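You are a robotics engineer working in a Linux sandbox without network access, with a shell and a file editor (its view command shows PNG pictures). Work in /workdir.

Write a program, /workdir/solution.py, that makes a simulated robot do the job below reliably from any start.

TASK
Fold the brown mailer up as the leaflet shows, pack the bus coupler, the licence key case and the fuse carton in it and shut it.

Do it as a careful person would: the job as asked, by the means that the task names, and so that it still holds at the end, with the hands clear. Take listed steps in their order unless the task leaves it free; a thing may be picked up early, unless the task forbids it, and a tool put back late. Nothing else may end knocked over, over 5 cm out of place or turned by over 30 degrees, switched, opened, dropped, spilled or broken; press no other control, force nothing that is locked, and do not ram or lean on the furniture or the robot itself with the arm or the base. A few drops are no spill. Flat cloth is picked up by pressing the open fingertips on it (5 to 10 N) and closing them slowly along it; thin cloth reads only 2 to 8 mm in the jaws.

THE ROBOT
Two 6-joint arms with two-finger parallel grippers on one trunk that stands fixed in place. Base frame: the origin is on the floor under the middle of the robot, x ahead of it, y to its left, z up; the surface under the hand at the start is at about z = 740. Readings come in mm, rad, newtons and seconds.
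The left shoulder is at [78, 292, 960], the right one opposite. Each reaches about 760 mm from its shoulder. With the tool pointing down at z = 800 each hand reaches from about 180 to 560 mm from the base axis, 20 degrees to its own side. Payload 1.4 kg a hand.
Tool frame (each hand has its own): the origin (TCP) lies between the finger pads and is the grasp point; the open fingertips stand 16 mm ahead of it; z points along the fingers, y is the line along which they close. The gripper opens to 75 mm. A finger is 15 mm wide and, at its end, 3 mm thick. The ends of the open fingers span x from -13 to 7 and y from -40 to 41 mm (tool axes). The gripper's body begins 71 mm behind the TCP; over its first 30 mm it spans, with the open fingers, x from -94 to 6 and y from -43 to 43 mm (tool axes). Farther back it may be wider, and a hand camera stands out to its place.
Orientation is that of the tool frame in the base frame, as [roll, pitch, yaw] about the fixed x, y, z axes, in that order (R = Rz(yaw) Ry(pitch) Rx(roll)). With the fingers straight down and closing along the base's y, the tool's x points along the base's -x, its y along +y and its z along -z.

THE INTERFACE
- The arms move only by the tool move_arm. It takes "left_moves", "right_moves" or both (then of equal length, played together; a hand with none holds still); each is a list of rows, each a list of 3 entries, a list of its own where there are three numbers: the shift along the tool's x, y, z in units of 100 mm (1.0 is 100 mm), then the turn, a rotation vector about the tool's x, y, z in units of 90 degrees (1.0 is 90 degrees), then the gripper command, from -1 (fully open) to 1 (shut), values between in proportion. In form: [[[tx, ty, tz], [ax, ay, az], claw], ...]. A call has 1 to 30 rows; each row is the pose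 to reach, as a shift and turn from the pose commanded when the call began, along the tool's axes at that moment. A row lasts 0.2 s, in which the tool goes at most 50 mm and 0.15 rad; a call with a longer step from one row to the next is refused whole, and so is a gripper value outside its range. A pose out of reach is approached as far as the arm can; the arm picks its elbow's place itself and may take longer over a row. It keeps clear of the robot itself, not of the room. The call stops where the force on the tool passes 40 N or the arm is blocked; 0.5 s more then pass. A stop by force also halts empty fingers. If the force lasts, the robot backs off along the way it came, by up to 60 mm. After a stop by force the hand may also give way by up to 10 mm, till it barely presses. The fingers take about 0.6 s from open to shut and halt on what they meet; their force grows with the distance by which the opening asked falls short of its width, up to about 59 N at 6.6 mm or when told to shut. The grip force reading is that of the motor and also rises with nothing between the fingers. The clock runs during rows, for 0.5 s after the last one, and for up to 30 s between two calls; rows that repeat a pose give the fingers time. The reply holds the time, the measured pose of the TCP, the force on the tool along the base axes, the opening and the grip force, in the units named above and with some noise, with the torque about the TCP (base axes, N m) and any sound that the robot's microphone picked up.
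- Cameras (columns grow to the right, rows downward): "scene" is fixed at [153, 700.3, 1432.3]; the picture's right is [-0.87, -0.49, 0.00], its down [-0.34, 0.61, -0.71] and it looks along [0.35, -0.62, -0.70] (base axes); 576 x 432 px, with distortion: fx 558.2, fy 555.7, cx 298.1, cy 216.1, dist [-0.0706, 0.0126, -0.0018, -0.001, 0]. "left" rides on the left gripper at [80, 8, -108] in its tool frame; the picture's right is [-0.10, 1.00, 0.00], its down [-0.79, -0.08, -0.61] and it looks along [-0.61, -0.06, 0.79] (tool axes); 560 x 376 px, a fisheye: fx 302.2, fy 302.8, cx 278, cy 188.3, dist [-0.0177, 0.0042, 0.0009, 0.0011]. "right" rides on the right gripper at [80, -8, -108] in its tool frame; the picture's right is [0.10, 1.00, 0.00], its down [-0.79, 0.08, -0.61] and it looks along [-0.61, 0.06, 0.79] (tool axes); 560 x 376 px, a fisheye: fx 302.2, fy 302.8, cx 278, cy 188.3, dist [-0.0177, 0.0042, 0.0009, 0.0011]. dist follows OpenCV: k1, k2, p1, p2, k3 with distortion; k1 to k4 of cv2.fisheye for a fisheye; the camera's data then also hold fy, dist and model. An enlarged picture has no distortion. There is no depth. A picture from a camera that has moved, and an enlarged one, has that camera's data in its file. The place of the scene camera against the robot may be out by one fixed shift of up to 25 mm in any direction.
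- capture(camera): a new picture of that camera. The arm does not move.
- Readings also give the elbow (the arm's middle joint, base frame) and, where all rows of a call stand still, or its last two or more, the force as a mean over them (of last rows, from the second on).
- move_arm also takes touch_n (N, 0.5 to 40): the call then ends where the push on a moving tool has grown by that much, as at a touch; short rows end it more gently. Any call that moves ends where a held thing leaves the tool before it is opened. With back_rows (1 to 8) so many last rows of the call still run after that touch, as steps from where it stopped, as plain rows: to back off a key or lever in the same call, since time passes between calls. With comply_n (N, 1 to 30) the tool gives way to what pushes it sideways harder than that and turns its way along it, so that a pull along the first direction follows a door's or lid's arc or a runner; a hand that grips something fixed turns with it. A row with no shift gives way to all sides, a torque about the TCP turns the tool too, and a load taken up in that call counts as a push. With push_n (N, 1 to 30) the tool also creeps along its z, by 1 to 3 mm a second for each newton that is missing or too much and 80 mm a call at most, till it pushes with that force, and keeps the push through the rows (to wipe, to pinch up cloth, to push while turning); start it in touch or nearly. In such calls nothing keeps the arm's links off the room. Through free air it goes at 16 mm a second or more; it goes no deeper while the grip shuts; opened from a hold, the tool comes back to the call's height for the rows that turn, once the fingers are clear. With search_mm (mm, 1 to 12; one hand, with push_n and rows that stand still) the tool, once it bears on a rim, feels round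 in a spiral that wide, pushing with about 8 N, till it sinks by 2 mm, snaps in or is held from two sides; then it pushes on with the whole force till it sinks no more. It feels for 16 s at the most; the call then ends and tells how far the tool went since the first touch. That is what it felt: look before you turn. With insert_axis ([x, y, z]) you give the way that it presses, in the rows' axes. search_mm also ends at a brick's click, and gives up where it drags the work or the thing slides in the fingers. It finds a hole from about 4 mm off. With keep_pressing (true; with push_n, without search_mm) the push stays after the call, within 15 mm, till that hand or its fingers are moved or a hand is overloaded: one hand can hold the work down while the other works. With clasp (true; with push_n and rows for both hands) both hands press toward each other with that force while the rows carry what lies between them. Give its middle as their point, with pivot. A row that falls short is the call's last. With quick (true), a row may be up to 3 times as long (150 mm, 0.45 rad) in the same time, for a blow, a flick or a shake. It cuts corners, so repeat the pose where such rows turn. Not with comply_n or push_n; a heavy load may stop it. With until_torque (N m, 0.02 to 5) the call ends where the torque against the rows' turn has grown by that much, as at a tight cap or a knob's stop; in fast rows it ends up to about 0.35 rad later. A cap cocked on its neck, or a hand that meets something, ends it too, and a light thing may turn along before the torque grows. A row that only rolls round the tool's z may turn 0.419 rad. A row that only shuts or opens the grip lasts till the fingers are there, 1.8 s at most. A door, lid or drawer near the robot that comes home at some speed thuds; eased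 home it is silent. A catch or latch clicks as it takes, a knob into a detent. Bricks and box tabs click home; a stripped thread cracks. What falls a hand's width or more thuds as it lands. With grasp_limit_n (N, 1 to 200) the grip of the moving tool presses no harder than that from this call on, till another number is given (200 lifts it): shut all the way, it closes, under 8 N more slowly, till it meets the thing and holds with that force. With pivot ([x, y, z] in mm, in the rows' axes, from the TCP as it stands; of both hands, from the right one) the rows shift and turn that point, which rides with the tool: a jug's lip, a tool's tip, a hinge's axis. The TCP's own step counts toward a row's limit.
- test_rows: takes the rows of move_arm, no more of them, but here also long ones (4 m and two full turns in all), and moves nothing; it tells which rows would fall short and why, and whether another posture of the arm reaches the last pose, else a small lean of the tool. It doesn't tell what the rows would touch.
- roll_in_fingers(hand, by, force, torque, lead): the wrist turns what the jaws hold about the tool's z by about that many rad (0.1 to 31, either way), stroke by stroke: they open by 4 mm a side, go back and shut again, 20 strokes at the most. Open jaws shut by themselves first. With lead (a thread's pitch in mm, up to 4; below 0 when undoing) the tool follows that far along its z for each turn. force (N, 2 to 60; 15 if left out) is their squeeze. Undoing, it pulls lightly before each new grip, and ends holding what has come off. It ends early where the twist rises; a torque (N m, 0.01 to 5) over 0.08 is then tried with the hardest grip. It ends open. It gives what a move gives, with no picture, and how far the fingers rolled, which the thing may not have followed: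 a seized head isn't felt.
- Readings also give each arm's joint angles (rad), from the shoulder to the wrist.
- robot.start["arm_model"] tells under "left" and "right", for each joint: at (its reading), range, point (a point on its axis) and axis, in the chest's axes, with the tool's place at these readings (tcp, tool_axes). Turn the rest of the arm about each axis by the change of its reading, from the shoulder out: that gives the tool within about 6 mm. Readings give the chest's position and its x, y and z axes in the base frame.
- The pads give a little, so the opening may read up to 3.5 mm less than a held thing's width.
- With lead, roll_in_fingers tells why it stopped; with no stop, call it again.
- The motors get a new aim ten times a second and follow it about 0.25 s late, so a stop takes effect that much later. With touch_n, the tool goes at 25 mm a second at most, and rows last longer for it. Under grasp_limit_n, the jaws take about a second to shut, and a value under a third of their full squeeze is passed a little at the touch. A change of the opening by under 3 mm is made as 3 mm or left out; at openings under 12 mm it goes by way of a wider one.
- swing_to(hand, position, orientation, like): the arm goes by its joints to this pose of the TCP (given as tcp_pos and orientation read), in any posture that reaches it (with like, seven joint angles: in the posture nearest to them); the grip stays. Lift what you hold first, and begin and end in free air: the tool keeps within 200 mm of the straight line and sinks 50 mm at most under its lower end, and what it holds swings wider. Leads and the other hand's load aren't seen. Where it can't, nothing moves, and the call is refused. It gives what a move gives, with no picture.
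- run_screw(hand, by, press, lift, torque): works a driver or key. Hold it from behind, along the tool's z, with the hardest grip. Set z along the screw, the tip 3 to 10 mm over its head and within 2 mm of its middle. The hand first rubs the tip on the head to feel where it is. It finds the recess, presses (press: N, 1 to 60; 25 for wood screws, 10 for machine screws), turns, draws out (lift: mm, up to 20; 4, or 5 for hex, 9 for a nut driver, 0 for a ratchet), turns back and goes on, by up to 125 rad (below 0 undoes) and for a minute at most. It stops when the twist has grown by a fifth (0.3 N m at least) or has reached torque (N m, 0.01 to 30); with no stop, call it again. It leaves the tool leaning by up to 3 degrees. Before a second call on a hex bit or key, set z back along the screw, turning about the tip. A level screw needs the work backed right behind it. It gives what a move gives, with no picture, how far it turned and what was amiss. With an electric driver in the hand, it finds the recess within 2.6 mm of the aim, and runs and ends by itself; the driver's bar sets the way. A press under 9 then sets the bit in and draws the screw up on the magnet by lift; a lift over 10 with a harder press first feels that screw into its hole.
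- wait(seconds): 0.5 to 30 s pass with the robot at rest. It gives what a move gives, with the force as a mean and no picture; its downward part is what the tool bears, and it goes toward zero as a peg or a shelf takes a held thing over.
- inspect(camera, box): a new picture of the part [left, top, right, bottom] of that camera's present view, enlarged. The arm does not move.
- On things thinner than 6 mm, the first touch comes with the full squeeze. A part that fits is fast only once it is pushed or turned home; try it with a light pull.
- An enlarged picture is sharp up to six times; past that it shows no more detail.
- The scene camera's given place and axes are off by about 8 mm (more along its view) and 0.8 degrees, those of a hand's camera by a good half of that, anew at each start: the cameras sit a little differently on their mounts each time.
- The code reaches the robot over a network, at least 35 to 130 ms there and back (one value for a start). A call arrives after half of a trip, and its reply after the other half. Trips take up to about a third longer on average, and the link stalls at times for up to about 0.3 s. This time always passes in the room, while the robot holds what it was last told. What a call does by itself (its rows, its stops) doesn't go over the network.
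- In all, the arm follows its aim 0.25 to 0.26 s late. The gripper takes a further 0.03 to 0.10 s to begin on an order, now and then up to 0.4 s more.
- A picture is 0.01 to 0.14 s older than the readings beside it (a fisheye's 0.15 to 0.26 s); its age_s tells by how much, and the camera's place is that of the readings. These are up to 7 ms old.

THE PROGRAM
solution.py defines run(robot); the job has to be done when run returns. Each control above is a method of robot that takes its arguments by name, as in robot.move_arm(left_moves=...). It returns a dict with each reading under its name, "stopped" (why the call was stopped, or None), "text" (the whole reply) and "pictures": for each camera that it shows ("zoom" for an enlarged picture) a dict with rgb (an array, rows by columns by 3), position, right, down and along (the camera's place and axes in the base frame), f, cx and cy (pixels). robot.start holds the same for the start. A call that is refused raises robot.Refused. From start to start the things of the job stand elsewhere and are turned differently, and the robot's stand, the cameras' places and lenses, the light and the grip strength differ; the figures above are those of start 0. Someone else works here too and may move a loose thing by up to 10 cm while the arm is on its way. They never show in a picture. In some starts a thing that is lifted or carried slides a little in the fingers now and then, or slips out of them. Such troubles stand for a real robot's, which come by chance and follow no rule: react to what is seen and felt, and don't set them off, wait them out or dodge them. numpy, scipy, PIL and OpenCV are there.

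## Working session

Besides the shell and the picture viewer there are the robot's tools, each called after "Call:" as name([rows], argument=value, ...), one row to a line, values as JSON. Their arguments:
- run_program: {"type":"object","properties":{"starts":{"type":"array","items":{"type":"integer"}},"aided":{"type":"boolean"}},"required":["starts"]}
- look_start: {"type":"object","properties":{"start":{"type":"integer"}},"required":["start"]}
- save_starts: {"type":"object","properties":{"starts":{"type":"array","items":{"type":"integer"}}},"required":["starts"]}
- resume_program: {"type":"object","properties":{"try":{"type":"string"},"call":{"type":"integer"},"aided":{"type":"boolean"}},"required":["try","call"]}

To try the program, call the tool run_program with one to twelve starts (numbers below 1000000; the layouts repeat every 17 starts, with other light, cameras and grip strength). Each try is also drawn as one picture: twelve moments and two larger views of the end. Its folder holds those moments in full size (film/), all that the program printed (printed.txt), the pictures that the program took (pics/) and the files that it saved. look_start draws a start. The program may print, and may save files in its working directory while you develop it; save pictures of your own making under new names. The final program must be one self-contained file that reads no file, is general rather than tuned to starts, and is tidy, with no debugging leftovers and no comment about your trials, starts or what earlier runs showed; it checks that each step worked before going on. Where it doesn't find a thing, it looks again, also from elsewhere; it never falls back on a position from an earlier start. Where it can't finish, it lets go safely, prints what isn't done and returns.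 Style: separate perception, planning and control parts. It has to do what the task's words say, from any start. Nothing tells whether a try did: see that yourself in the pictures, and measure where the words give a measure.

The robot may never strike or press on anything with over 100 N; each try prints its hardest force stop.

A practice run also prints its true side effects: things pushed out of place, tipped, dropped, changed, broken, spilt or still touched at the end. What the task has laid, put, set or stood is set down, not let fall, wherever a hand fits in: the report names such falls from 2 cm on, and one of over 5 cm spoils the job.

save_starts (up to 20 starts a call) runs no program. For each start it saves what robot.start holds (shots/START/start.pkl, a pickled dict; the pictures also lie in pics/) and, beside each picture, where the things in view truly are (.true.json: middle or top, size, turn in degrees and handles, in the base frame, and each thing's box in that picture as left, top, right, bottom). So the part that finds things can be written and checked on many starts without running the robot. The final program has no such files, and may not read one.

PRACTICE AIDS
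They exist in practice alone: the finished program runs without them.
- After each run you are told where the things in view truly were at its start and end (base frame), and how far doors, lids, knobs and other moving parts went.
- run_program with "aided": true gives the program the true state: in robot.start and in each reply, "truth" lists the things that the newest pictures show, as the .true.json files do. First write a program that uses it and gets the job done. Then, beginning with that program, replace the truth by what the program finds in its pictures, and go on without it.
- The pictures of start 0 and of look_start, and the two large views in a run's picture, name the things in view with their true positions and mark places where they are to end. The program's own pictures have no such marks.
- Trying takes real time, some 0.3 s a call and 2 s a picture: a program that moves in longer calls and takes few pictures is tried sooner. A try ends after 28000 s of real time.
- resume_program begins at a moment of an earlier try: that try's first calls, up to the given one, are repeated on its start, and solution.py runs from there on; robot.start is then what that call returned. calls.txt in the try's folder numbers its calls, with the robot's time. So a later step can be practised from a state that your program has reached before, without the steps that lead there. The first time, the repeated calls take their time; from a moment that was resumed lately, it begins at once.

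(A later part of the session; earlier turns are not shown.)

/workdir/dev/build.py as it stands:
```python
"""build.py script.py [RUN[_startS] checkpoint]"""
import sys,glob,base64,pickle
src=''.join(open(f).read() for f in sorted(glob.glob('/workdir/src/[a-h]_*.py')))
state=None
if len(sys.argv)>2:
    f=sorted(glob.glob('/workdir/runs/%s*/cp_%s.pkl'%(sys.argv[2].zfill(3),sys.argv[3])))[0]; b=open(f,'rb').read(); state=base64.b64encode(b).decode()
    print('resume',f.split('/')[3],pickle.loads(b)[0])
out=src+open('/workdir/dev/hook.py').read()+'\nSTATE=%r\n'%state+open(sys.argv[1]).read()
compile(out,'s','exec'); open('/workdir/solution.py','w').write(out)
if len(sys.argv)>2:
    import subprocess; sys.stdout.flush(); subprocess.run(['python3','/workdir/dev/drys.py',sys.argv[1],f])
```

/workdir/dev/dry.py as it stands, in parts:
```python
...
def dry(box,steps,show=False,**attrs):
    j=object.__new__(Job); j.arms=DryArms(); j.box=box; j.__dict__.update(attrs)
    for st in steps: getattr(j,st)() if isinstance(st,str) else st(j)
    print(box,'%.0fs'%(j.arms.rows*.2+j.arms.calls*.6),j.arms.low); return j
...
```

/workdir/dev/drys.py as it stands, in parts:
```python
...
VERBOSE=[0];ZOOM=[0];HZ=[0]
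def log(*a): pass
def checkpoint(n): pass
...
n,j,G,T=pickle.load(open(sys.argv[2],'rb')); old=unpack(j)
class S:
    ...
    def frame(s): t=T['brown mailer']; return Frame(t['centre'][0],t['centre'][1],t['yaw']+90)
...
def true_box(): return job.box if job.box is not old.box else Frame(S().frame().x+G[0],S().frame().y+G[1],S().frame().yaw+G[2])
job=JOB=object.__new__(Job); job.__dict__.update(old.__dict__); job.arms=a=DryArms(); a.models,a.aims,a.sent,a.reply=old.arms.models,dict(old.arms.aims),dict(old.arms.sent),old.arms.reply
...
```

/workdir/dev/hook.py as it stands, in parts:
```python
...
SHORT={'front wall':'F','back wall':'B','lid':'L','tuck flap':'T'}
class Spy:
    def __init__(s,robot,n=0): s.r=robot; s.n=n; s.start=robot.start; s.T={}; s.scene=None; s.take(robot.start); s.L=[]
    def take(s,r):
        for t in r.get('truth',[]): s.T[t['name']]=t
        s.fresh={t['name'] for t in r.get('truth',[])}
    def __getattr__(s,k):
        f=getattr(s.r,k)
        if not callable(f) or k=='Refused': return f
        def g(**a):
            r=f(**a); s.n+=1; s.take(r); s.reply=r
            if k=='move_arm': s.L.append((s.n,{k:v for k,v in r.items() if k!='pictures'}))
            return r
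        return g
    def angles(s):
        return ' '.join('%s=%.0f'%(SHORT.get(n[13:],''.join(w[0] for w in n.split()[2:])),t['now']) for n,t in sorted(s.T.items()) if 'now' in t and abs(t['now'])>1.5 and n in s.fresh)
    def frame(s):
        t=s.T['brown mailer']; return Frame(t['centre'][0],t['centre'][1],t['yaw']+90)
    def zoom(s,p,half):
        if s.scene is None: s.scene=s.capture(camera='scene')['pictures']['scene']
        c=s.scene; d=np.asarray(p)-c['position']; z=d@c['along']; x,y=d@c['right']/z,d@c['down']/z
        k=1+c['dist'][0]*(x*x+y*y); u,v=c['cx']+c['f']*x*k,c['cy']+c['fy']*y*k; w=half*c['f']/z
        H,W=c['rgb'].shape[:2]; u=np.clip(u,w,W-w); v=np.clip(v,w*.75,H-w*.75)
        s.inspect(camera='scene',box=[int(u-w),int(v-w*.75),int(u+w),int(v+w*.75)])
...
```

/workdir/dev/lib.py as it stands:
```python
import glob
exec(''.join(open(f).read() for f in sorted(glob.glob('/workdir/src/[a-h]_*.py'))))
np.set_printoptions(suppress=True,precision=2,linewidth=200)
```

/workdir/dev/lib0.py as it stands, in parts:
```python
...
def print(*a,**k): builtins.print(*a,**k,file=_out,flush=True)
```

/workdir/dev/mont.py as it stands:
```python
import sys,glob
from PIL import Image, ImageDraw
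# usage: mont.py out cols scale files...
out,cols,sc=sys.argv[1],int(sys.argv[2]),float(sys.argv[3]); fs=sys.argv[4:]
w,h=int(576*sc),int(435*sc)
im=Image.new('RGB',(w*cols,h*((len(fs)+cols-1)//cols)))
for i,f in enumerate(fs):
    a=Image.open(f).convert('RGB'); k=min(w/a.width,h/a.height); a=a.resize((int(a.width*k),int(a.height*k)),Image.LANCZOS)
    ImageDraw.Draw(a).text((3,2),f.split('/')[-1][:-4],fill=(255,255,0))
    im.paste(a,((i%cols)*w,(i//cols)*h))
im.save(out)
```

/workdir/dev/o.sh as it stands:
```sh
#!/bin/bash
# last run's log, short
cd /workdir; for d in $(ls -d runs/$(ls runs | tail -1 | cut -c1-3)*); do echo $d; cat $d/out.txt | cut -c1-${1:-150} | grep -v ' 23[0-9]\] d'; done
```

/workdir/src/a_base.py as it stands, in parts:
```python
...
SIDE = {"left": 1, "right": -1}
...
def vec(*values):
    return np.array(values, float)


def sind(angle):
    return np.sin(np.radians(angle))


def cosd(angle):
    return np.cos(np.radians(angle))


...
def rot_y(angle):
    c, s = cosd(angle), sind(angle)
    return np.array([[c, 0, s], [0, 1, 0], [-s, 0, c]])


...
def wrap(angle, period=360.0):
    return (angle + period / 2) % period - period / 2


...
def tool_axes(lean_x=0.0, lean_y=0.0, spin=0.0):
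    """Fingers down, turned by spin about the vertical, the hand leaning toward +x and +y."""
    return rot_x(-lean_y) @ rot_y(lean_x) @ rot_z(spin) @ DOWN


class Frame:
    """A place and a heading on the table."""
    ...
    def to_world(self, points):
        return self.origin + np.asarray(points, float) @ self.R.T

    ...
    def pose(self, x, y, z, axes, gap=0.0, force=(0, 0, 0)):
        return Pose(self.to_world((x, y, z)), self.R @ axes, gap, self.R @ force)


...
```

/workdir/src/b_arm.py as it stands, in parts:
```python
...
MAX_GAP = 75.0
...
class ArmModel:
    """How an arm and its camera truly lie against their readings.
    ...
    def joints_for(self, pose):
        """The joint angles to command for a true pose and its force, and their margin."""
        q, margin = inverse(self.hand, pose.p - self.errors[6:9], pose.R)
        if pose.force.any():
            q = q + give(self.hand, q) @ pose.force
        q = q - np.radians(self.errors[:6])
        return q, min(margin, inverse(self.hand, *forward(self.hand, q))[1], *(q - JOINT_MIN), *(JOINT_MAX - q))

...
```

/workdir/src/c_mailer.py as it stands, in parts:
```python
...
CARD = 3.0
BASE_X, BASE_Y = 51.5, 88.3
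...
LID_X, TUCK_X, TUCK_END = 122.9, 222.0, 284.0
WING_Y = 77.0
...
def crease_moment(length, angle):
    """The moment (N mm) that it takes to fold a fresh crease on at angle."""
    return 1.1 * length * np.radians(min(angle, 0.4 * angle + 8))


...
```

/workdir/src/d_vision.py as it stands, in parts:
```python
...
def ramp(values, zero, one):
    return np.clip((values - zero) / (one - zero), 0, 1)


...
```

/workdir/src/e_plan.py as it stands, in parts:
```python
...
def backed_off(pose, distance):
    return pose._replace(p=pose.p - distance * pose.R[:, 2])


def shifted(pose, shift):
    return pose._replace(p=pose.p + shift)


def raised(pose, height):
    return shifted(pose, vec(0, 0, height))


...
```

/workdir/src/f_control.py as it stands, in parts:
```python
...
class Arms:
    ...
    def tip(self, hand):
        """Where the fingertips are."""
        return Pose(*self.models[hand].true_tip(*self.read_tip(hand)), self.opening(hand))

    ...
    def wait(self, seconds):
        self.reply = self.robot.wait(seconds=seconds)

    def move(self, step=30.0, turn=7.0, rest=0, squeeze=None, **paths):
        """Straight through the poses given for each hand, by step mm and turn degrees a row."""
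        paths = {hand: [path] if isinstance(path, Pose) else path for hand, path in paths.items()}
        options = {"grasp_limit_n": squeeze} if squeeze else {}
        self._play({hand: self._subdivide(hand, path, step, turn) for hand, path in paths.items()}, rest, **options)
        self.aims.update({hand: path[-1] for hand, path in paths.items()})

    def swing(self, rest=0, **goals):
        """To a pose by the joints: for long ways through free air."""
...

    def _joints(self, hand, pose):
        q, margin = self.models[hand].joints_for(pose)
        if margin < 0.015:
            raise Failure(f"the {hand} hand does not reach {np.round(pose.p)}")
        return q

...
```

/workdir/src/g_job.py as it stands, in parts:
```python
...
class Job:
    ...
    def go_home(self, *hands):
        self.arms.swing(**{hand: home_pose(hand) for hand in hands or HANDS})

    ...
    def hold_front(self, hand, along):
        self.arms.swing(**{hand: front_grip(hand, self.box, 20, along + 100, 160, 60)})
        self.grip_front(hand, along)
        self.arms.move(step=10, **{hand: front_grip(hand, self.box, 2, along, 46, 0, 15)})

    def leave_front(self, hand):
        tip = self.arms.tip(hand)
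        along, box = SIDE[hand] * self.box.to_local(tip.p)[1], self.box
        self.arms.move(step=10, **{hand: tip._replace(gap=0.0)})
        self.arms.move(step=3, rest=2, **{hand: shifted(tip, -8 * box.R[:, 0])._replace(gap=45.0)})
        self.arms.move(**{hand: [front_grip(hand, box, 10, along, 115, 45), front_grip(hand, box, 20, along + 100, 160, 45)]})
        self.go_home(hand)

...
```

```bash
cd /workdir; cat >> src/e_plan.py <<'E'


def item_grip(frame, lean, up, gap, down=0.0):
    """The jaws across a thing that lies along the frame's x axis; the hand leans toward -x, where its camera is."""
    return frame.pose(0, 0, up + 6 * sind(lean), tool_axes(-lean), gap, (0, 0, -down))


def lid_clamp(hand, box, out, gap):
    """The jaws, coming from the side over the flat wing, across the upright lid."""
    s = SIDE[hand]
    return box.pose(BASE_X, s * out, 125, tool_axes(0, s * 68, -s * 90), gap)


def behind_wing(hand, box, angle, share=1.0):
    """One fingertip on the outer face of a wing; from the right angle on, the other one backs the lid."""
    s, c, n, radius = SIDE[hand], cosd(angle), sind(angle), 42.0
    clearance = CARD / 2 + np.interp(angle, (0, 90, 130), (5, 6, 2))
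    x, y = BASE_X - radius * n + clearance * c, WING_Y + radius * c + clearance * n
    gap = np.interp(angle, (0, 90, 110), (52, 52, 0)) + ramp(angle, 90, 110) * (BASE_X + CARD / 2 - x)
    push = share * crease_moment(90, angle) / radius
    force = (-push * max(c, 0), -s * push * n, 0)
    return box.pose(x + gap / 2, s * y, 128, tool_axes(-6, s * 60, s * 90), gap, force)


def lid_section(lid, tuck, radius, clearance):
    """The lid's free edge and a point off the tuck flap's outer face, as (x, z), and the normal of that face."""
    edge = vec(BASE_X, CARD / 2 + LID_X - BASE_X) + (TUCK_X - LID_X) * vec(-sind(lid), cosd(lid))
    along, normal = vec(-sind(lid + tuck), cosd(lid + tuck)), vec(cosd(lid + tuck), sind(lid + tuck))
    return edge, edge + radius * along + (CARD / 2 + clearance) * normal, normal


def behind_tuck(hand, box, angle, share=1.0, radius=48.0):
    """The fingertips on the outer face of the tuck flap while the lid stands upright."""
    s = SIDE[hand]
    _, (x, z), normal = lid_section(0, angle, radius, 4)
    push = -share * crease_moment(144, angle) / radius * normal
    axes = rot_y(np.interp(angle, (30, 100), (0, -20))) @ tool_axes(0, s * 45, -s * 90)
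    return box.pose(x, s * 40, z, axes, 0.0, (push[0], 0, push[1]))


def corner_pinch(hand, box, lid, tuck, lean, down=0.0, radius=36.0):
    """One fingertip on the tuck flap and the other on the lid, so that the jaws hold the angle between the two."""
    s = SIDE[hand]
    edge, front, _ = lid_section(lid, tuck, radius, 2)
    across, normal = vec(cosd(lean), -sind(lean)), vec(cosd(lid), sind(lid))
    gap = min((CARD / 2 + (edge - front) @ normal) / (across @ normal), MAX_GAP)
    x, z = front + gap / 2 * across
    return box.pose(x, s * 30, z, rot_y(lean) @ tool_axes(0, s * 25, -s * 90), gap, (0, 0, -down))
E
cat >> src/g_job.py <<'E'

    def pack(self, hand, frame, width, level, lean=14):
        arms, s = self.arms, SIDE[hand]
        gap = min(width + 24, MAX_GAP)
        arms.swing(**{hand: item_grip(frame, lean, 70, gap)})
        arms.move(step=15, **{hand: item_grip(frame, lean, 24, gap)})
        arms.move(step=8, **{hand: item_grip(frame, lean, 4, gap)})
        arms.move(squeeze=25, rest=6, **{hand: item_grip(frame, lean, 4, 0)})
        arms.move(step=20, **{hand: item_grip(frame, lean, 70, 0)})

        def over_box(x, y, up, gap=0.0, down=0.0):
            return item_grip(Frame(*self.box.to_world((x, s * y, 0))[:2], self.box.yaw - s * 90), lean, up, gap, down)

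        floor = CARD + 16 * level + 4
        arms.swing(**{hand: over_box(-30, 240, 105)})
        arms.move(**{hand: [over_box(-22, 0, 105), over_box(-2, 0, 100)]})
        arms.move(step=15, **{hand: over_box(-2, 0, floor + 10)})
        arms.move(step=5, **{hand: over_box(-2, 0, floor, 0, 3)})
        arms.move(rest=4, squeeze=200, **{hand: over_box(-2, 0, floor, width + 7)})
        arms.move(step=20, **{hand: [over_box(-2, 0, 90, width + 7), over_box(-25, 0, 105, width + 7)]})
        arms.move(**{hand: over_box(-30, 240, 130, width + 7)})

    def clamp_lid(self, hand):
        arms = self.arms
        arms.swing(**{hand: raised(lid_clamp(hand, self.box, 200, 50), 40)})
        arms.move(**{hand: [lid_clamp(hand, self.box, 155, 50), lid_clamp(hand, self.box, 64, 50)]})
        arms.move(squeeze=200, rest=4, **{hand: lid_clamp(hand, self.box, 64, 0)})

    def leave_lid(self, hand):
        self.arms.move(rest=3, **{hand: lid_clamp(hand, self.box, 64, 40)})
        self.arms.move(**{hand: lid_clamp(hand, self.box, 170, 40)})

    def fold_wing(self, hand):
        arms, box = self.arms, self.box
        start = shifted(behind_wing(hand, box, 0), 16 * box.R[:, 0])
        outside = shifted(start, 55 * SIDE[hand] * box.R[:, 1])
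        arms.swing(**{hand: raised(outside, 30)})
        arms.move(**{hand: [outside, start]})
        arms.move(step=10, **{hand: [behind_wing(hand, box, a) for a in (*range(0, 150, 10), 152)]})
        arms.wait(6)
        arms.move(step=8, **{hand: [behind_wing(hand, box, a, np.interp(a, (85, 145), (0, 1))) for a in range(140, 59, -10)]})
        arms.move(**{hand: backed_off(behind_wing(hand, box, 60, 0), 70)})

    def fold_tuck(self, hand):
        arms, box = self.arms, self.box
        start = shifted(behind_tuck(hand, box, 0), 16 * box.R[:, 0])
        outside = shifted(start, 80 * SIDE[hand] * box.R[:, 1])
        arms.swing(**{hand: outside})
        arms.move(**{hand: start})
        arms.move(step=10, **{hand: [behind_tuck(hand, box, a) for a in range(0, 111, 10)]})
        arms.wait(6)
        arms.move(step=8, **{hand: [behind_tuck(hand, box, a, np.interp(a, (60, 100), (0, 1))) for a in range(100, 39, -10)]})
        arms.move(**{hand: shifted(behind_tuck(hand, box, 40, 0), 110 * SIDE[hand] * box.R[:, 1])})
E
cat > dev/s2.py <<'E'
def script(job,spy):
    VERBOSE[0]=True
    g=GAUGE[0]
    def fr(n,turn=0):
        t=spy.T[n]; return Frame(t['centre'][0]+g[0],t['centre'][1]+g[1],wrap(t['yaw'],180)+turn)
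    job.pack('left',fr('fuse carton'),40,0,34); job.go_home('left'); job.box=true_box()
    job.pack('right',fr('licence key case'),44,1,34); job.box=true_box()
    job.pack('right',fr('bus coupler'),46,2,14); job.go_home('right'); job.box=true_box()
    log([(n,spy.T[n]['centre'],spy.T[n]['yaw']) for n in ('fuse carton','licence key case','bus coupler')])
    checkpoint('packed')
    ZOOM[0]=((20,0,120),170,235)
    job.clamp_lid('left'); job.box=true_box(); job.fold_wing('right'); job.fold_tuck('right'); checkpoint('tuck')
E
cat dev/drys.py; cd dev; python3 build.py s2.py 069 sides
```

```text
"""dry run of a dev script from a checkpoint: drys.py script [cpfile]"""
import sys,traceback,base64
exec(open('/workdir/dev/dry.py').read())
_h=open('/workdir/dev/hook.py').read(); exec(_h[_h.index('def pack('):_h.index('def run(')])
VERBOSE=[0];ZOOM=[0];HZ=[0]
def log(*a): pass
def checkpoint(n): pass
def set_gauge(): pass
n,j,G,T=pickle.load(open(sys.argv[2],'rb')); old=unpack(j)
class S:
    T=T
    def frame(s): t=T['brown mailer']; return Frame(t['centre'][0],t['centre'][1],t['yaw']+90)
    def __getattr__(s,k): return lambda *a,**kk: None
def true_box(): return job.box if job.box is not old.box else Frame(S().frame().x+G[0],S().frame().y+G[1],S().frame().yaw+G[2])
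job=JOB=object.__new__(Job); job.__dict__.update(old.__dict__); job.arms=a=DryArms(); a.models,a.aims,a.sent,a.reply=old.arms.models,dict(old.arms.aims),dict(old.arms.sent),old.arms.reply
a.heard='click'
exec(compile(open(sys.argv[1]).read(),sys.argv[1],'exec'))
try: script(job,S())
except Exception: print('dry:',traceback.format_exc().strip().split('\n')[-1])
print('dry %.0fs'%(a.rows*.2+a.calls*.6),{k:(float(v[0]),v[1]) for k,v in a.low.items()})
resume 069_start4 241
dry: NameError: name 'GAUGE' is not defined
dry 0s {}
```

```bash
cd /workdir/dev; sed -i 's/^n,j,G,T=pickle.load(open(sys.argv\[2\],.rb.)); old=unpack(j)/&; GAUGE=[G]/' drys.py; python3 build.py s2.py 069 sides
```

```text
resume 069_start4 241
dry 126s {('fold_wing', 1145, 'right'): (-0.06, 999), ('fold_wing', 1147, 'right'): (-0.06, 999)}
```

```bash
cd /workdir; cat > dev/t2.py <<'E'
exec(open('/workdir/dev/dry.py').read())
for bx in (400,420,450):
 box=Frame(bx,0,0)
 for lean in (45,55,65):
  o=[]
  for tilt in (-10,0,8,16):
    ms=[]
    for W in (0,90,152):
        p=behind_wing('left',box,W)._replace(R=tool_axes(tilt,lean,90)); q,m=ArmModel('left').joints_for(p); ms.append(m)
    o.append('%d:%s'%(tilt,np.round(ms,2)))
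  print(bx,lean,*o,np.round(q,2))
E
python3 dev/t2.py
```

```text
400 45 -10:[ 0.24  0.1  -0.03] 0:[0.42 0.28 0.14] 8:[0.42 0.43 0.29] 16:[0.08 0.37 0.44] [0.24 0.87 1.32 1.09 0.75 1.62]
400 55 -10:[ 0.21  0.05 -0.1 ] 0:[0.46 0.3  0.12] 8:[0.42 0.5  0.33] 16:[0.04 0.36 0.48] [0.21 0.92 1.35 1.05 0.59 1.53]
400 65 -10:[ 0.13 -0.06 -0.24] 0:[0.4  0.29 0.05] 8:[0.36 0.4  0.35] 16:[-0.09  0.3   0.39] [0.19 1.   1.35 1.05 0.43 1.41]
420 45 -10:[ 0.24  0.11 -0.02] 0:[0.42 0.29 0.15] 8:[0.34 0.44 0.3 ] 16:[-0.06  0.29  0.35] [0.23 0.96 1.16 1.18 0.75 1.61]
420 55 -10:[ 0.21  0.06 -0.09] 0:[0.46 0.31 0.14] 8:[0.33 0.51 0.34] 16:[-0.11  0.28  0.39] [0.2  1.   1.19 1.14 0.59 1.51]
420 65 -10:[ 0.13 -0.05 -0.22] 0:[0.4  0.3  0.07] 8:[0.27 0.4  0.37] 16:[-0.32  0.21  0.38] [0.18 1.08 1.18 1.15 0.43 1.39]
450 45 -10:[0.25 0.13 0.01] 0:[0.43 0.31 0.18] 8:[0.17 0.45 0.32] 16:[-0.27  0.15  0.19] [0.22 1.11 0.86 1.34 0.75 1.59]
450 55 -10:[ 0.21  0.08 -0.07] 0:[0.46 0.32 0.16] 8:[0.16 0.52 0.36] 16:[-0.3   0.13  0.23] [0.19 1.15 0.9  1.3  0.59 1.49]
450 65 -10:[ 0.13 -0.03 -0.2 ] 0:[0.4  0.31 0.1 ] 8:[0.08 0.4  0.39] 16:[-0.39  0.04  0.2 ] [0.17 1.23 0.87 1.33 0.43 1.37]
```

```bash
cd /workdir/dev; sed -i 's/128, tool_axes(-6, s \* 60, s \* 90)/128, tool_axes(5, s * 56, s * 90)/' ../src/e_plan.py; python3 build.py s2.py 069 sides
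```

```text
resume 069_start4 241
dry 126s {}
```

Call:
resume_program(try="069_start4", call=241, aided=true)

```text
start 4: the program ran to its end; ended at 720 s after 67 calls; force stops 0; side effects: parcel box lid is still touched; parcel box left dust is still touched; picture: runs/070_start4/film.png
truly, at the start (base frame, mm): brown mailer middle [416.0, 20.0, 741.0], turned -101.0 degrees; bus coupler middle [386.0, -275.0, 748.0], turned 7.0 degrees; brown mailer inside top [420.0, 19.0, 743.0], turned -101.0 degrees; licence key case middle [608.0, -228.0, 748.0], turned -155.0 degrees; fuse carton middle [596.0, 397.0, 748.0], turned 22.0 degrees; brown mailer right front ear middle [311.0, -70.0, 741.0], turned to -0.0 degrees (shut 90.0, open 0.0); brown mailer right wall top middle [385.0, -140.0, 741.0], turned to -0.0 degrees (shut 90.0, open 0.0); brown mailer right inner wall middle [378.0, -177.0, 741.0], turned to -0.0 degrees (shut 90.0, open 0.0); brown mailer right outer wall middle [392.0, -102.0, 741.0], turned to -0.0 degrees (shut 90.0, open 0.0); brown mailer left front ear middle [353.0, 142.0, 741.0], turned to -0.0 degrees (shut 90.0, open 0.0); brown mailer front wall middle [331.0, 36.0, 741.0], turned to 0.0 degrees (shut 90.0, open 0.0); brown mailer right back ear middle [479.0, -102.0, 741.0], turned to 0.0 degrees (shut 90.0, open 0.0); brown mailer left outer wall middle [440.0, 141.0, 741.0], turned to -0.0 degrees (shut 90.0, open 0.0); brown mailer left wall top middle [447.0, 180.0, 741.0], turned to -0.0 degrees (shut 90.0, open 0.0); brown mailer back wall middle [502.0, 3.0, 741.0], turned to -0.0 degrees (shut 90.0, open 0.0); brown mailer left inner wall middle [454.0, 217.0, 741.0], turned to -0.0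 degrees (shut 90.0, open 0.0)
truly, at the end (base frame, mm): brown mailer middle [394.0, 4.0, 742.0], turned -94.0 degrees; bus coupler middle [389.0, -1.0, 783.0], turned 88.0 degrees; brown mailer inside top [398.0, 3.0, 743.0], turned -94.0 degrees; licence key case middle [389.0, -1.0, 767.0], turned -92.0 degrees; fuse carton middle [393.0, 2.0, 751.0], turned -91.0 degrees; brown mailer left lid wing middle [458.0, 102.0, 862.0], turned to 2.2 degrees (shut 90.0, open 0.0); brown mailer left wall top middle [401.0, 89.0, 812.0], turned to 91.6 degrees (shut 90.0, open 0.0); brown mailer lid middle [451.0, -1.0, 862.0], turned to 2.9 degrees (shut 90.0, open 0.0); brown mailer left back ear middle [432.0, 86.0, 777.0], turned to 89.4 degrees (shut 90.0, open 0.0); brown mailer left inner wall middle [400.0, 85.0, 778.0], turned to 87.8 degrees (shut 90.0, open 0.0); brown mailer left outer wall middle [401.0, 92.0, 777.0], turned to 89.6 degrees (shut 90.0, open 0.0); brown mailer tuck flap middle [438.0, 0.0, 941.0], turned to 26.1 degrees (shut 90.0, open 0.0); brown mailer back wall middle [448.0, 0.0, 777.0], turned to 86.2 degrees (shut 90.0, open 0.0); brown mailer left front ear middle [370.0, 91.0, 777.0], turned to 89.4 degrees (shut 90.0, open 0.0); brown mailer right lid wing middle [419.0, -77.0, 862.0], turned to 87.7 degrees (shut 90.0, open 0.0); brown mailer front wall middle [341.0, 8.0, 777.0], turned to 86.4 degrees (shut 90.0, open 0.0)
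truly, parts that move: brown mailer right front ear turns from 90 (shut) to 0 (open) degrees: -0 at the start, -0 to 101.8 on the way, 89.4 at the end; brown mailer right wall top turns from 90 (shut) to 0 (open) degrees: -0 at the start, -0 to 98.7 on the way, 92.7 at the end; brown mailer right inner wall turns from 90 (shut) to 0 (open) degrees: -0 at the start, -0 to 111.2 on the way, 86.7 at the end; brown mailer right outer wall turns from 90 (shut) to 0 (open) degrees: -0 at the start, -0 to 90.3 on the way, 89.6 at the end; brown mailer left front ear turns from 90 (shut) to 0 (open) degrees: -0 at the start, -0 to 101.9 on the way, 89.4 at the end; brown mailer front wall turns from 90 (shut) to 0 (open) degrees: 0 at the start, 0 to 87.5 on the way, 86.4 at the end; brown mailer right back ear turns from 90 (shut) to 0 (open) degrees: 0 at the start, 0 to 90 on the way, 89.4 at the end; brown mailer left outer wall turns from 90 (shut) to 0 (open) degrees: -0 at the start, -0 to 90.4 on the way, 89.6 at the end
```

```bash
cd /workdir; dev/o.sh 175 | sed -E 's/ (lbe|lfe|rbe|rfe|liw|riw|low|row|rwt|lwt)=[0-9]+//g'
```

```text
runs/070_start4
242 l [176 402  78] d[0 2 5] F[ 1.7 -0.1 -1.9] g64/64 | | [4 0 1] 1
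243 l [176 402  32] d[0 2 4] F[ 1.2 -0.2 -1.8] g64/64 | | [4 0 1] 1
244 l [176 402  13] d[0 3 6] F[ 1.4 -0.1 -2.3] g64/64 | | [4 0 1] 1
245 l [176 402  11] d[0 2 4] F[ 1.  -0.2 -1.5] g0/39 | | [4 0 1] 1
246 l [174 400  69] d[-2  0 -4] F[ 0.1 -0.6  0.9] g0/39 | | [4 0 1] 1
247 l [-30 244 107] d[ 0  4 -1] F[ 0.3 -1.1 -0.1] g0/39 | B=91 F=87 | [4 0 1] 1
248 l [ -5   1 100] d[-3  1 -3] F[-0.  -0.3  1. ] g0/39 | B=91 F=87 | [4 0 1] 1
249 l [-3  1 18] d[-1  1 -2] F[-0.5  0.   1. ] g0/39 | B=86 F=87 L=-5 | [3 4 3] -2 tilt 2
250 l [-3  2 14] d[-1  2  4] F[ 0.4 -1.7 -5.3] g0/39 | B=84 F=87 L=-6 | [3 4 1] -2
251 l [-3  1 14] d[-1  1  4] F[ 0.1 -1.  -1.7] g47/47 | B=84 F=86 L=-3 | [2 4 4] -2 tilt 2
252 l [-25   3 103] d[ 0  3 -6] F[-0.1  0.3  1.6] g47/47 | B=84 F=86 | [-2  5  1] -1
253 l [-32 242 132] d[-2  2 -2] F[ 0.5 -0.9  0.5] g47/47 | B=84 F=86 | [-2  5  1] -1
255 r [ 208 -223   75] d[0 0 1] F[ 0.6  0.5 -0.6] g68/68 | B=84 | [4 1 1] 1
256 r [ 209 -224   33] d[ 1 -1  6] F[ 1.4  0.8 -2.1] g68/68 | B=84 | [4 1 1] 1
257 r [ 209 -224   11] d[ 1 -1  4] F[ 0.9  0.6 -1.3] g68/68 | B=84 | [4 1 1] 1
258 r [ 207 -224    8] d[-1 -1  0] F[-0.2  0.2 -0.1] g0/43 | B=84 | [4 1 1] 1
259 r [ 206 -225   68] d[-2 -3 -5] F[-0.5 -0.1  1.2] g0/43 | B=84 | [4 1 1] 1
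260 r [ -27 -242  107] d[ 3 -2 -1] F[-0.   0.2  0.5] g0/43 | B=84 F=86 | [4 1 1] 1
261 r [ -3  -1 104] d[-1 -1  0] F[-0.1  0.1 -0.4] g0/43 | B=84 F=86 | [4 1 1] 1
262 r [ 1  1 38] d[3 1 2] F[-0.1  0.4 -0.6] g0/43 | B=84 F=86 L=-2 | [4 1 3] 1 tilt 2
263 r [-4 -3 26] d[-2 -3  0] F[ 0.4  1.1 -3.9] g0/43 | B=84 F=86 L=-4 | [4 1 1] 1
264 r [-2  0 28] d[0 0 2] F[ 0.1  0.8 -1. ] g51/51 | B=84 F=86 L=-3 | [4 1 2] 1 tilt 1
265 r [-22  -1 107] d[ 3 -1 -1] F[ 0.1 -0.1  0.2] g51/51 | B=84 F=86 | [4 1 1] 1
266 r [ -31 -243  131] d[-1 -3 -2] F[0.2 0.  0.3] g51/51 | B=84 F=86 | [4 1 1] 1
267 r [ -16 -237   72] d[ 0 -1  1] F[ 0.3  0.1 -0.7] g70/70 | B=84 F=86 | [4 1 1] 1
268 r [ -16 -237   28] d[ 1 -1  3] F[ 0.5  0.3 -2.3] g70/70 | B=84 F=86 | [4 1 1] 1
269 r [ -16 -237    7] d[ 0 -1  2] F[ 0.2  0.2 -1.5] g70/70 | B=84 F=86 | [4 1 1] 1
270 r [ -17 -237    6] d[ 0 -1  1] F[ 0.2  0.1 -0.9] g0/46 | B=84 F=86 | [4 1 1] 1
271 r [ -19 -237   71] d[-2 -1  0] F[ 0.5  0.2 -0.5] g0/46 | B=84 F=86 | [4 1 1] 1
272 r [ -31 -240  103] d[-1  0 -3] F[-0.3 -0.   1.9] g0/46 | B=84 F=86 | [4 1 1] 1
273 r [ -5   0 102] d[-3  0  0] F[-0.1  0.1 -0.2] g0/46 | B=84 F=86 | [4 1 1] 1
274 r [-3  0 50] d[-1  0  0] F[-0.1  0.1  0.1] g0/46 | B=84 F=86 | [4 1 1] 1
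275 r [-4 -1 43] d[-2 -1  3] F[ 0.3  0.5 -4.2] g0/46 | B=84 F=86 L=-2 | [4 1 1] 1
276 r [-3 -1 43] d[-1 -1  2] F[ 0.1  0.3 -1. ] g53/54 | B=84 F=86 L=-2 | [4 1 1] 1
277 r [-24  -2 105] d[ 1 -2 -1] F[0.  0.1 0.3] g53/54 | B=84 F=86 L=-2 | [4 1 1] 1
278 r [ -28 -239  132] d[2 1 0] F[-0.   0.2 -0. ] g53/54 | B=84 F=86 L=-2 | [4 1 1] 1
[('fuse carton', [410.0, 3.0, 751.0], -90.0), ('licence key case', [407.0, 1.0, 767.0], -92.0), ('bus coupler', [407.0, 1.0, 783.0], 88.0)]
== checkpoint packed call 279 t=666 (406.1, 3.6, -2.6 deg) (410.0, 4.0, -2.0 deg)
280 l [ 49 200 164] d[-2  0 -1] F[ 0.7 -0.5  0.4] g50/50 | B=84 F=86 L=-2 | [4 1 1] 1
283 l [ 49  66 122] d[-3  2 -3] F[ 0.4 -0.4  0.4] g50/50 | B=84 F=86 L=-2 | [4 1 1] 1
285 l [ 48  65 122] d[-3  1 -3] F[ 0.6 -0.6  0.5] g0/2 | B=84 F=86 L=5 | [-5  1  2] 1
287 r [  98 -175  158] d[-2 -1  0] F[-0.2  0.2  0.1] g52/52 | B=84 F=86 L=5 | [4 1 2] 1
289 r [ 100 -120  126] d[ 0 -1 -2] F[-1.2 -0.6  0.6] g52/52 | B=84 L=5 | [4 1 2] 1
291 r [ 41 -43 128] d[ 0 -1  0] F[ 0.2  2.2 -0. ] g24/24 | L=3 rlw=149 | [0 3 1] -0
294 r [  44 -104  129] d[-1  0  1] F[-0.   0.1  0.2] g52/52 | L=3 rlw=88 | [0 2 2] -0
296 r [  51 -162  168] d[0 0 1] F[ 0.1 -0.  -0.3] g52/52 | B=86 L=3 rlw=88 | [0 2 2] -0
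298 r [  74 -120  220] d[1 0 0] F[ 0.3  0.1 -0. ] | B=86 F=86 L=3 rlw=88 | [0 1 2] -0
300 r [ 73 -40 222] d[0 0 2] F[-0.2  0.4 -0.4] | B=86 F=86 L=3 rlw=88 | [0 1 2] -0
302 r [ 33 -37 190] d[28  3 29] F[ 0.1  2.6 -6.6] | B=86 llw=2 L=4 rlw=88 T=48 | [-2  0  1] -2
305 r [ 30 -40 215] d[5 0 3] F[-0.7  0.4 -0.3] | B=86 llw=3 L=3 rlw=88 T=31 | [-3 -1  2] -2
307 r [  23 -151  211] d[-2 -1 -1] F[-0.1 -0.1  0.1] | B=86 F=86 llw=2 L=3 rlw=88 T=26 | [-3 -1  2] -1
== checkpoint tuck call 308 t=720 (397.1, 4.6, -2.6 deg) (394.0, 4.0, -4.0 deg) B=86 F=86 llw=2 L=3 rlw=88 T=26
```

```bash
cd /workdir; ls runs/070_start4/pics | grep png; python3 dev/mont.py tmp/m.png 4 0.55 $(ls runs/070_start4/pics/*zoom*.png | tail -12)
```

```text
336_scene.png
337_zoom.png
339_zoom.png
341_zoom.png
343_zoom.png
345_zoom.png
347_zoom.png
350_zoom.png
352_zoom.png
354_zoom.png
356_zoom.png
359_zoom.png
362_zoom.png
364_zoom.png
```

View /workdir/tmp/m.png

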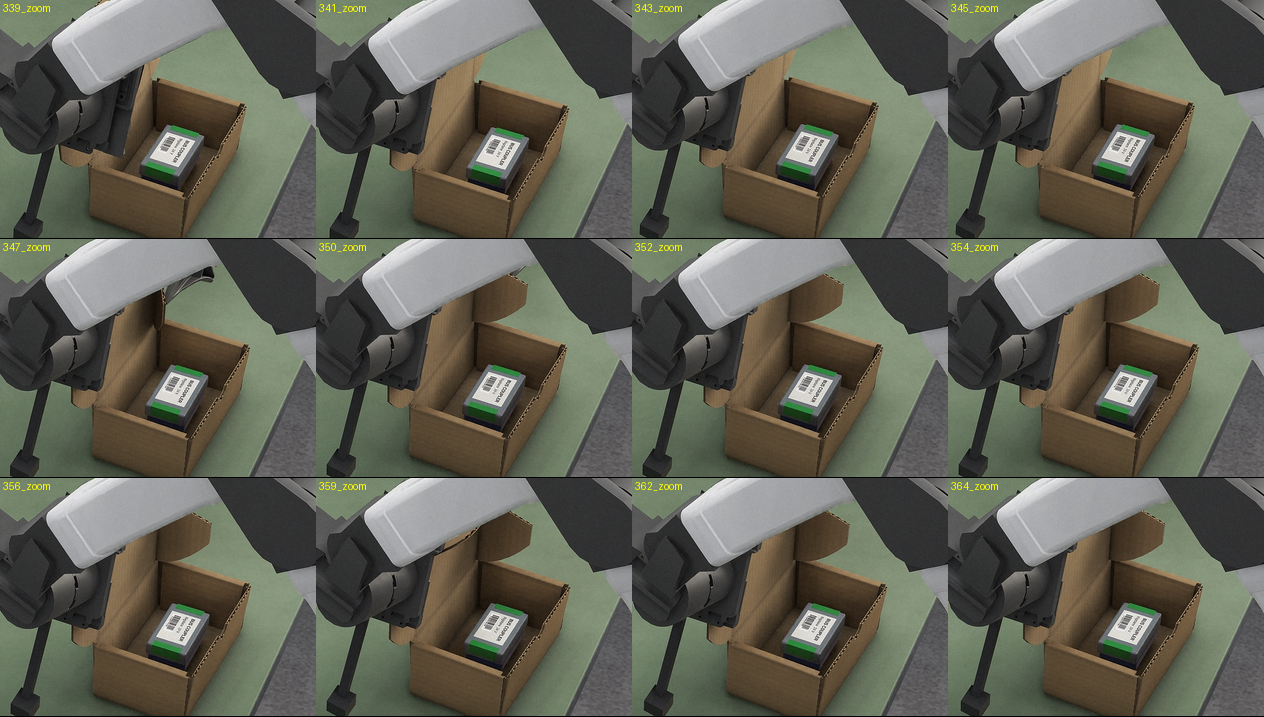

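```bash
cd /workdir; python3 - <<'E'
import re
f='src/f_control.py'; s=open(f).read()
s=s.replace('''    def _joints(self, hand, pose):''','''    def follow(self, hand, path, limit=25.0):
        """Along a path against a load: each pose is commanded beyond itself by what the fingertips lagged so far."""
        lead = np.zeros(3)
        for pose in path:
            self.move(step=10, **{hand: shifted(pose, lead)})
            lead = lead + pose.p - self.tip(hand).p
            lead = lead * limit / max(limit, np.linalg.norm(lead))

    def _joints(self, hand, pose):''')
open(f,'w').write(s)
f='src/g_job.py'; s=open(f).read()
s=s.replace('''        arms.move(step=10, **{hand: [behind_tuck(hand, box, a) for a in range(0, 111, 10)]})
''','''        arms.follow(hand, [behind_tuck(hand, box, a) for a in (10, 18, 24, 32, 45, 60, 75, 90, 100, 108, 110)])
''')
s+='''
    def shut_lid(self, hand):
        arms, box = self.arms, self.box
        start = corner_pinch(hand, box, 0, 50, 0)._replace(gap=48.0)
        arms.swing(**{hand: shifted(raised(start, 30), 60 * SIDE[hand] * box.R[:, 1])})
        arms.move(**{hand: raised(start, 15)})
        for lid, tuck, lean, down in ((3, 75, 0, 1), (6, 92, 0, 2), (12, 104, 0, 3), (22, 112, 0, 3), (34, 115, -3, 3), (46, 116, -8, 2.5), (54, 116, -12, 2), (60, 114, -14, 2), (66, 110, -16, 2)):
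            pose = corner_pinch(hand, box, lid, tuck, lean, down)
            arms.move(step=8, **{hand: pose})
'''
open(f,'w').write(s)
E
cat > dev/s2.py <<'E'
def script(job,spy):
    job.clamp_lid('left'); job.box=true_box(); job.fold_wing('right'); VERBOSE[0]=True; job.fold_tuck('right'); checkpoint('tuck')
    job.leave_lid('left'); job.box=true_box(); job.hold_front('right',50); job.box=true_box(); job.fold_wing('left'); job.leave_front('right'); job.go_home('left');  job.box=true_box(); checkpoint('flaps')
    ZOOM[0]=((0,0,100),150,235)
    job.shut_lid('right'); checkpoint('entry')
E
sed -i "s/    def angles(s):/    def angles(s,skip=SKIP):/; s/ and n in s.fresh)/ and n in s.fresh and not any(k in n for k in skip))/; s/^class Spy:/SKIP=[]\nclass Spy:/" dev/hook.py
sed -i "s/^VERBOSE=\[0\];/SKIP=[];VERBOSE=[0];/" dev/drys.py
sed -i "s/^def script(job,spy):/&\n    SKIP.extend(['ear','inner','outer','top'])/" dev/s2.py
cd dev; python3 build.py s2.py 070 packed
```

```text
resume 070_start4 279
dry 112s {('clamp_lid', 1139, 'left'): (0.04, 472), ('clamp_lid', 1140, 'left'): (0.04, 472), ('fold_wing', 1151, 'left'): (-0.02, 999), ('fold_wing', 1152, 'left'): (-0.02, 999)}
```

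Call:
resume_program(try="070_start4", call=279, aided=true)

```text
start 4: the program ran to its end; ended at 735 s after 31 calls; force stops 0; side effects: parcel box front is still touched; picture: runs/071_start4/film.png
truly, at the start (base frame, mm): brown mailer middle [416.0, 20.0, 741.0], turned -101.0 degrees; bus coupler middle [386.0, -275.0, 748.0], turned 7.0 degrees; brown mailer inside top [420.0, 19.0, 743.0], turned -101.0 degrees; licence key case middle [608.0, -228.0, 748.0], turned -155.0 degrees; fuse carton middle [596.0, 397.0, 748.0], turned 22.0 degrees; brown mailer right front ear middle [311.0, -70.0, 741.0], turned to -0.0 degrees (shut 90.0, open 0.0); brown mailer right wall top middle [385.0, -140.0, 741.0], turned to -0.0 degrees (shut 90.0, open 0.0); brown mailer right inner wall middle [378.0, -177.0, 741.0], turned to -0.0 degrees (shut 90.0, open 0.0); brown mailer right outer wall middle [392.0, -102.0, 741.0], turned to -0.0 degrees (shut 90.0, open 0.0); brown mailer left front ear middle [353.0, 142.0, 741.0], turned to -0.0 degrees (shut 90.0, open 0.0); brown mailer front wall middle [331.0, 36.0, 741.0], turned to 0.0 degrees (shut 90.0, open 0.0); brown mailer right back ear middle [479.0, -102.0, 741.0], turned to 0.0 degrees (shut 90.0, open 0.0); brown mailer left outer wall middle [440.0, 141.0, 741.0], turned to -0.0 degrees (shut 90.0, open 0.0); brown mailer left wall top middle [447.0, 180.0, 741.0], turned to -0.0 degrees (shut 90.0, open 0.0); brown mailer back wall middle [502.0, 3.0, 741.0], turned to -0.0 degrees (shut 90.0, open 0.0); brown mailer left inner wall middle [454.0, 217.0, 741.0], turned to -0.0 degrees (shut 90.0, open 0.0)
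truly, at the end (base frame, mm): brown mailer middle [393.0, 8.0, 741.0], turned -93.0 degrees; bus coupler middle [389.0, 0.0, 783.0], turned 91.0 degrees; brown mailer inside top [397.0, 8.0, 743.0], turned -93.0 degrees; licence key case middle [388.0, 0.0, 767.0], turned -89.0 degrees; brown mailer right front ear middle [358.0, -75.0, 777.0], turned to 89.4 degrees (shut 90.0, open 0.0); brown mailer front wall middle [340.0, 11.0, 777.0], turned to 87.3 degrees (shut 90.0, open 0.0); brown mailer right wall top middle [388.0, -77.0, 812.0], turned to 92.6 degrees (shut 90.0, open 0.0); brown mailer right inner wall middle [388.0, -73.0, 778.0], turned to 86.8 degrees (shut 90.0, open 0.0); brown mailer right outer wall middle [388.0, -81.0, 777.0], turned to 89.6 degrees (shut 90.0, open 0.0); brown mailer left lid wing middle [459.0, 107.0, 861.0], turned to 0.3 degrees (shut 90.0, open 0.0); brown mailer right back ear middle [419.0, -79.0, 777.0], turned to 89.4 degrees (shut 90.0, open 0.0); brown mailer right lid wing middle [423.0, -73.0, 863.0], turned to 86.7 degrees (shut 90.0, open 0.0); brown mailer back wall middle [447.0, 5.0, 777.0], turned to 85.3 degrees (shut 90.0, open 0.0); brown mailer left wall top middle [398.0, 93.0, 812.0], turned to 91.6 degrees (shut 90.0, open 0.0); brown mailer lid middle [453.0, 4.0, 862.0], turned to 0.9 degrees (shut 90.0, open 0.0); brown mailer left back ear middle [430.0, 91.0, 777.0], turned to 89.4 degrees (shut 90.0, open 0.0)
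truly, parts that move: brown mailer right front ear turns from 90 (shut) to 0 (open) degrees: -0 at the start, -0 to 89.4 on the way, 89.4 at the end; brown mailer right wall top turns from 90 (shut) to 0 (open) degrees: -0 at the start, -0 to 92.9 on the way, 92.6 at the end; brown mailer right inner wall turns from 90 (shut) to 0 (open) degrees: -0 at the start, -0 to 86.8 on the way, 86.8 at the end; brown mailer right outer wall turns from 90 (shut) to 0 (open) degrees: -0 at the start, -0 to 89.6 on the way, 89.6 at the end; brown mailer left front ear turns from 90 (shut) to 0 (open) degrees: -0 at the start, -0 to 89.5 on the way, 89.4 at the end; brown mailer front wall turns from 90 (shut) to 0 (open) degrees: 0 at the start, 0 to 87.3 on the way, 87.3 at the end; brown mailer right back ear turns from 90 (shut) to 0 (open) degrees: 0 at the start, 0 to 89.4 on the way, 89.4 at the end; brown mailer left outer wall turns from 90 (shut) to 0 (open) degrees: -0 at the start, -0 to 89.6 on the way, 89.6 at the end
```

```bash
cd /workdir; dev/o.sh 175
```

```text
runs/071_start4
289 r [  75 -121  218] d[ 2 -1 -2] F[ 0.1 -0.1  0.4] | B=85 F=86 L=3 rlw=87 | [ 0 -1  2] 1
290 r [ 74 -42 221] d[ 1 -2  1] F[-0.1  0.7 -0.6] | B=85 F=86 L=3 rlw=87 | [ 0 -1  2] 1
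291 r [ 56 -42 218] d[ 8 -2 -2] F[-1.2 -0.2  0.5] | B=85 F=86 L=4 rlw=87 T=7 | [ 0 -1  2] -0
292 r [ 47 -43 218] d[13 -5 -4] F[-2.6 -0.   0.9] | B=85 F=86 llw=3 L=4 rlw=87 T=12 | [-2 -1  2] -1
293 r [ 41 -43 218] d[17 -8 -4] F[-3.3  0.5  0.7] | B=85 F=86 llw=3 L=4 rlw=87 T=15 | [-3 -2  2] -1 tilt 1
294 r [ 36 -43 218] d[ 22 -10  -2] F[-3.9  1.4  0. ] | B=85 F=86 llw=4 L=4 rlw=87 T=18 | [-4 -2  3] -2 tilt 1
295 r [ 27 -41 217] d[ 28 -11   5] F[-4.5  2.4 -1.6] | B=85 F=86 llw=5 L=4 rlw=87 T=25 | [-6 -1  2] -3 tilt 1
296 r [ 14 -36 206] d[24 -6  9] F[-3.5  1.6 -2.8] | B=85 F=86 llw=5 L=5 rlw=87 T=47 | [-6 -1  2] -2
297 r [ -7 -33 186] d[9 2 5] F[-2.  -0.1 -1.9] | B=85 llw=3 L=4 rlw=87 T=82 | [-3 -2  1] -1
298 r [ -8 -41 169] d[-3  1 -3] F[-0.1 -0.9 -1.3] | B=85 llw=3 L=4 rlw=87 T=99 | [-3 -2  2] -1
299 r [ -3 -43 164] d[-9 -2 -8] F[ 1.5 -0.3 -1.8] | B=85 llw=2 L=4 rlw=87 T=103 | [-1 -3  2] -0
300 r [  4 -42 159] d[ -9  -3 -11] F[ 2.  -0.3 -1.3] | B=85 L=4 rlw=87 T=109 | [ 3 -2  2] 1
301 r [  4 -42 160] d[ -9  -5 -12] F[ 2.  -0.2 -1.3] | B=85 L=4 rlw=87 T=109 | [ 3 -1  2] 1
303 r [ 25 -41 213] d[ 0 -1  0] F[-0.2  0.3 -0.2] | B=85 F=86 L=4 rlw=87 T=64 | [ 3 -1  2] 1
304 r [  26 -152  212] d[ 1 -2 -1] F[ 0.1  0.3 -0.1] | B=85 F=86 L=4 rlw=87 T=64 | [ 3 -1  2] 1
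== checkpoint tuck call 304 t=725 (395.1, 6.6, -3.6 deg) (398.0, 5.0, -3.0 deg) B=85 F=86 L=4 rlw=87 T=64
305 l [ 50  65 122] d[-2  1 -3] F[ 1.2 -0.6  0.6] g40/40 | B=85 F=86 rlw=87 T=64 | [-3  1  1] 1
306 l [ 50 172 127] d[-1  2  2] F[ 0.8 -1.5 -0.4] g40/40 | rlw=87 T=64 | [-3  1  1] 1
307 r [ -69 -151  159] d[ 3 -1 -1] F[ 0.  -0.2  0.5] g60/60 | rlw=87 T=64 | [4 1 1] 1
308 r [-63 -49  48] d[2 1 2] F[ 0.1  0.2 -1.1] g60/60 | B=85 F=86 rlw=87 | [4 1 1] 1
309 r [-55 -50  47] d[-1  0  1] F[ 0.1  0.3 -1. ] g0/3 | B=85 F=87 rlw=87 | [5 1 2] -0
310 r [-56 -52  44] d[-2 -2 -2] F[  0.2   0.8 -14.7] g0/3 | B=85 F=87 rlw=87 | [5 1 1] 1
 job.go_home('left');  job.box=true_box(); checkpoint('flaps')
                                                                                               ~~~~~~~~~~~~~^^^^^^^^
  File "solution.py", line 1151, in fold_wing
    arms.swing(**{hand: raised(outside, 30)})
    ~~~~~~~~~~^^^^^^^^^^^^^^^^^^^^^^^^^^^^^^^
  File "solution.py", line 1216, in spy_swing
    WANT.update({h:k[h] for h in HANDS if h in k}); return _swing(self,*a,**k)
                                                           ~~~~~~^^^^^^^^^^^^^
  File "solution.py", line 767, in swing
    start, end = inverse(hand, *self.sent[hand])[0], self._joints(hand, goal)
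                                                     ~~~~~~~~~~~~^^^^^^^^^^^^
  File "solution.py", line 795, in _joints
    raise Failure(f"the {hand} hand does not reach {np.round(pose.p)}")
<run_path>.Failure: the left hand does not reach [500. 175. 898.]
```

```bash
cd /workdir; python3 - <<'E'
f='src/e_plan.py'; s=open(f).read()
s=s.replace("128, tool_axes(5, s * 56, s * 90), gap, force)","128, tool_axes(np.interp(angle, (0, 130), (-6, 6)), s * 56, s * 90), gap, force)")
s=s.replace("s * out, 125, tool_axes(0, s * 68, -s * 90), gap)","s * out, 125, tool_axes(0, s * 65, -s * 90), gap)")
open(f,'w').write(s)
f='src/g_job.py'; s=open(f).read()
s=s.replace("raised(lid_clamp(hand, self.box, 200, 50), 40)","raised(lid_clamp(hand, self.box, 175, 50), 20)")
s=s.replace("[lid_clamp(hand, self.box, 155, 50), lid_clamp(hand, self.box, 64, 50)]","lid_clamp(hand, self.box, 64, 50)")
open(f,'w').write(s)
E
cat > dev/s2.py <<'E'
def script(job,spy):
    SKIP.extend(['ear','inner','outer','top'])
    job.leave_lid('left'); job.box=true_box(); job.hold_front('right',50); job.box=true_box(); VERBOSE[0]=True; job.fold_wing('left'); job.leave_front('right'); job.go_home('left');  job.box=true_box(); checkpoint('flaps')
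    ZOOM[0]=((0,0,100),150,235)
    job.shut_lid('right'); checkpoint('entry')
E
cd dev; python3 build.py s2.py 071 tuck
```

```text
resume 071_start4 304
dry 58s {}
```

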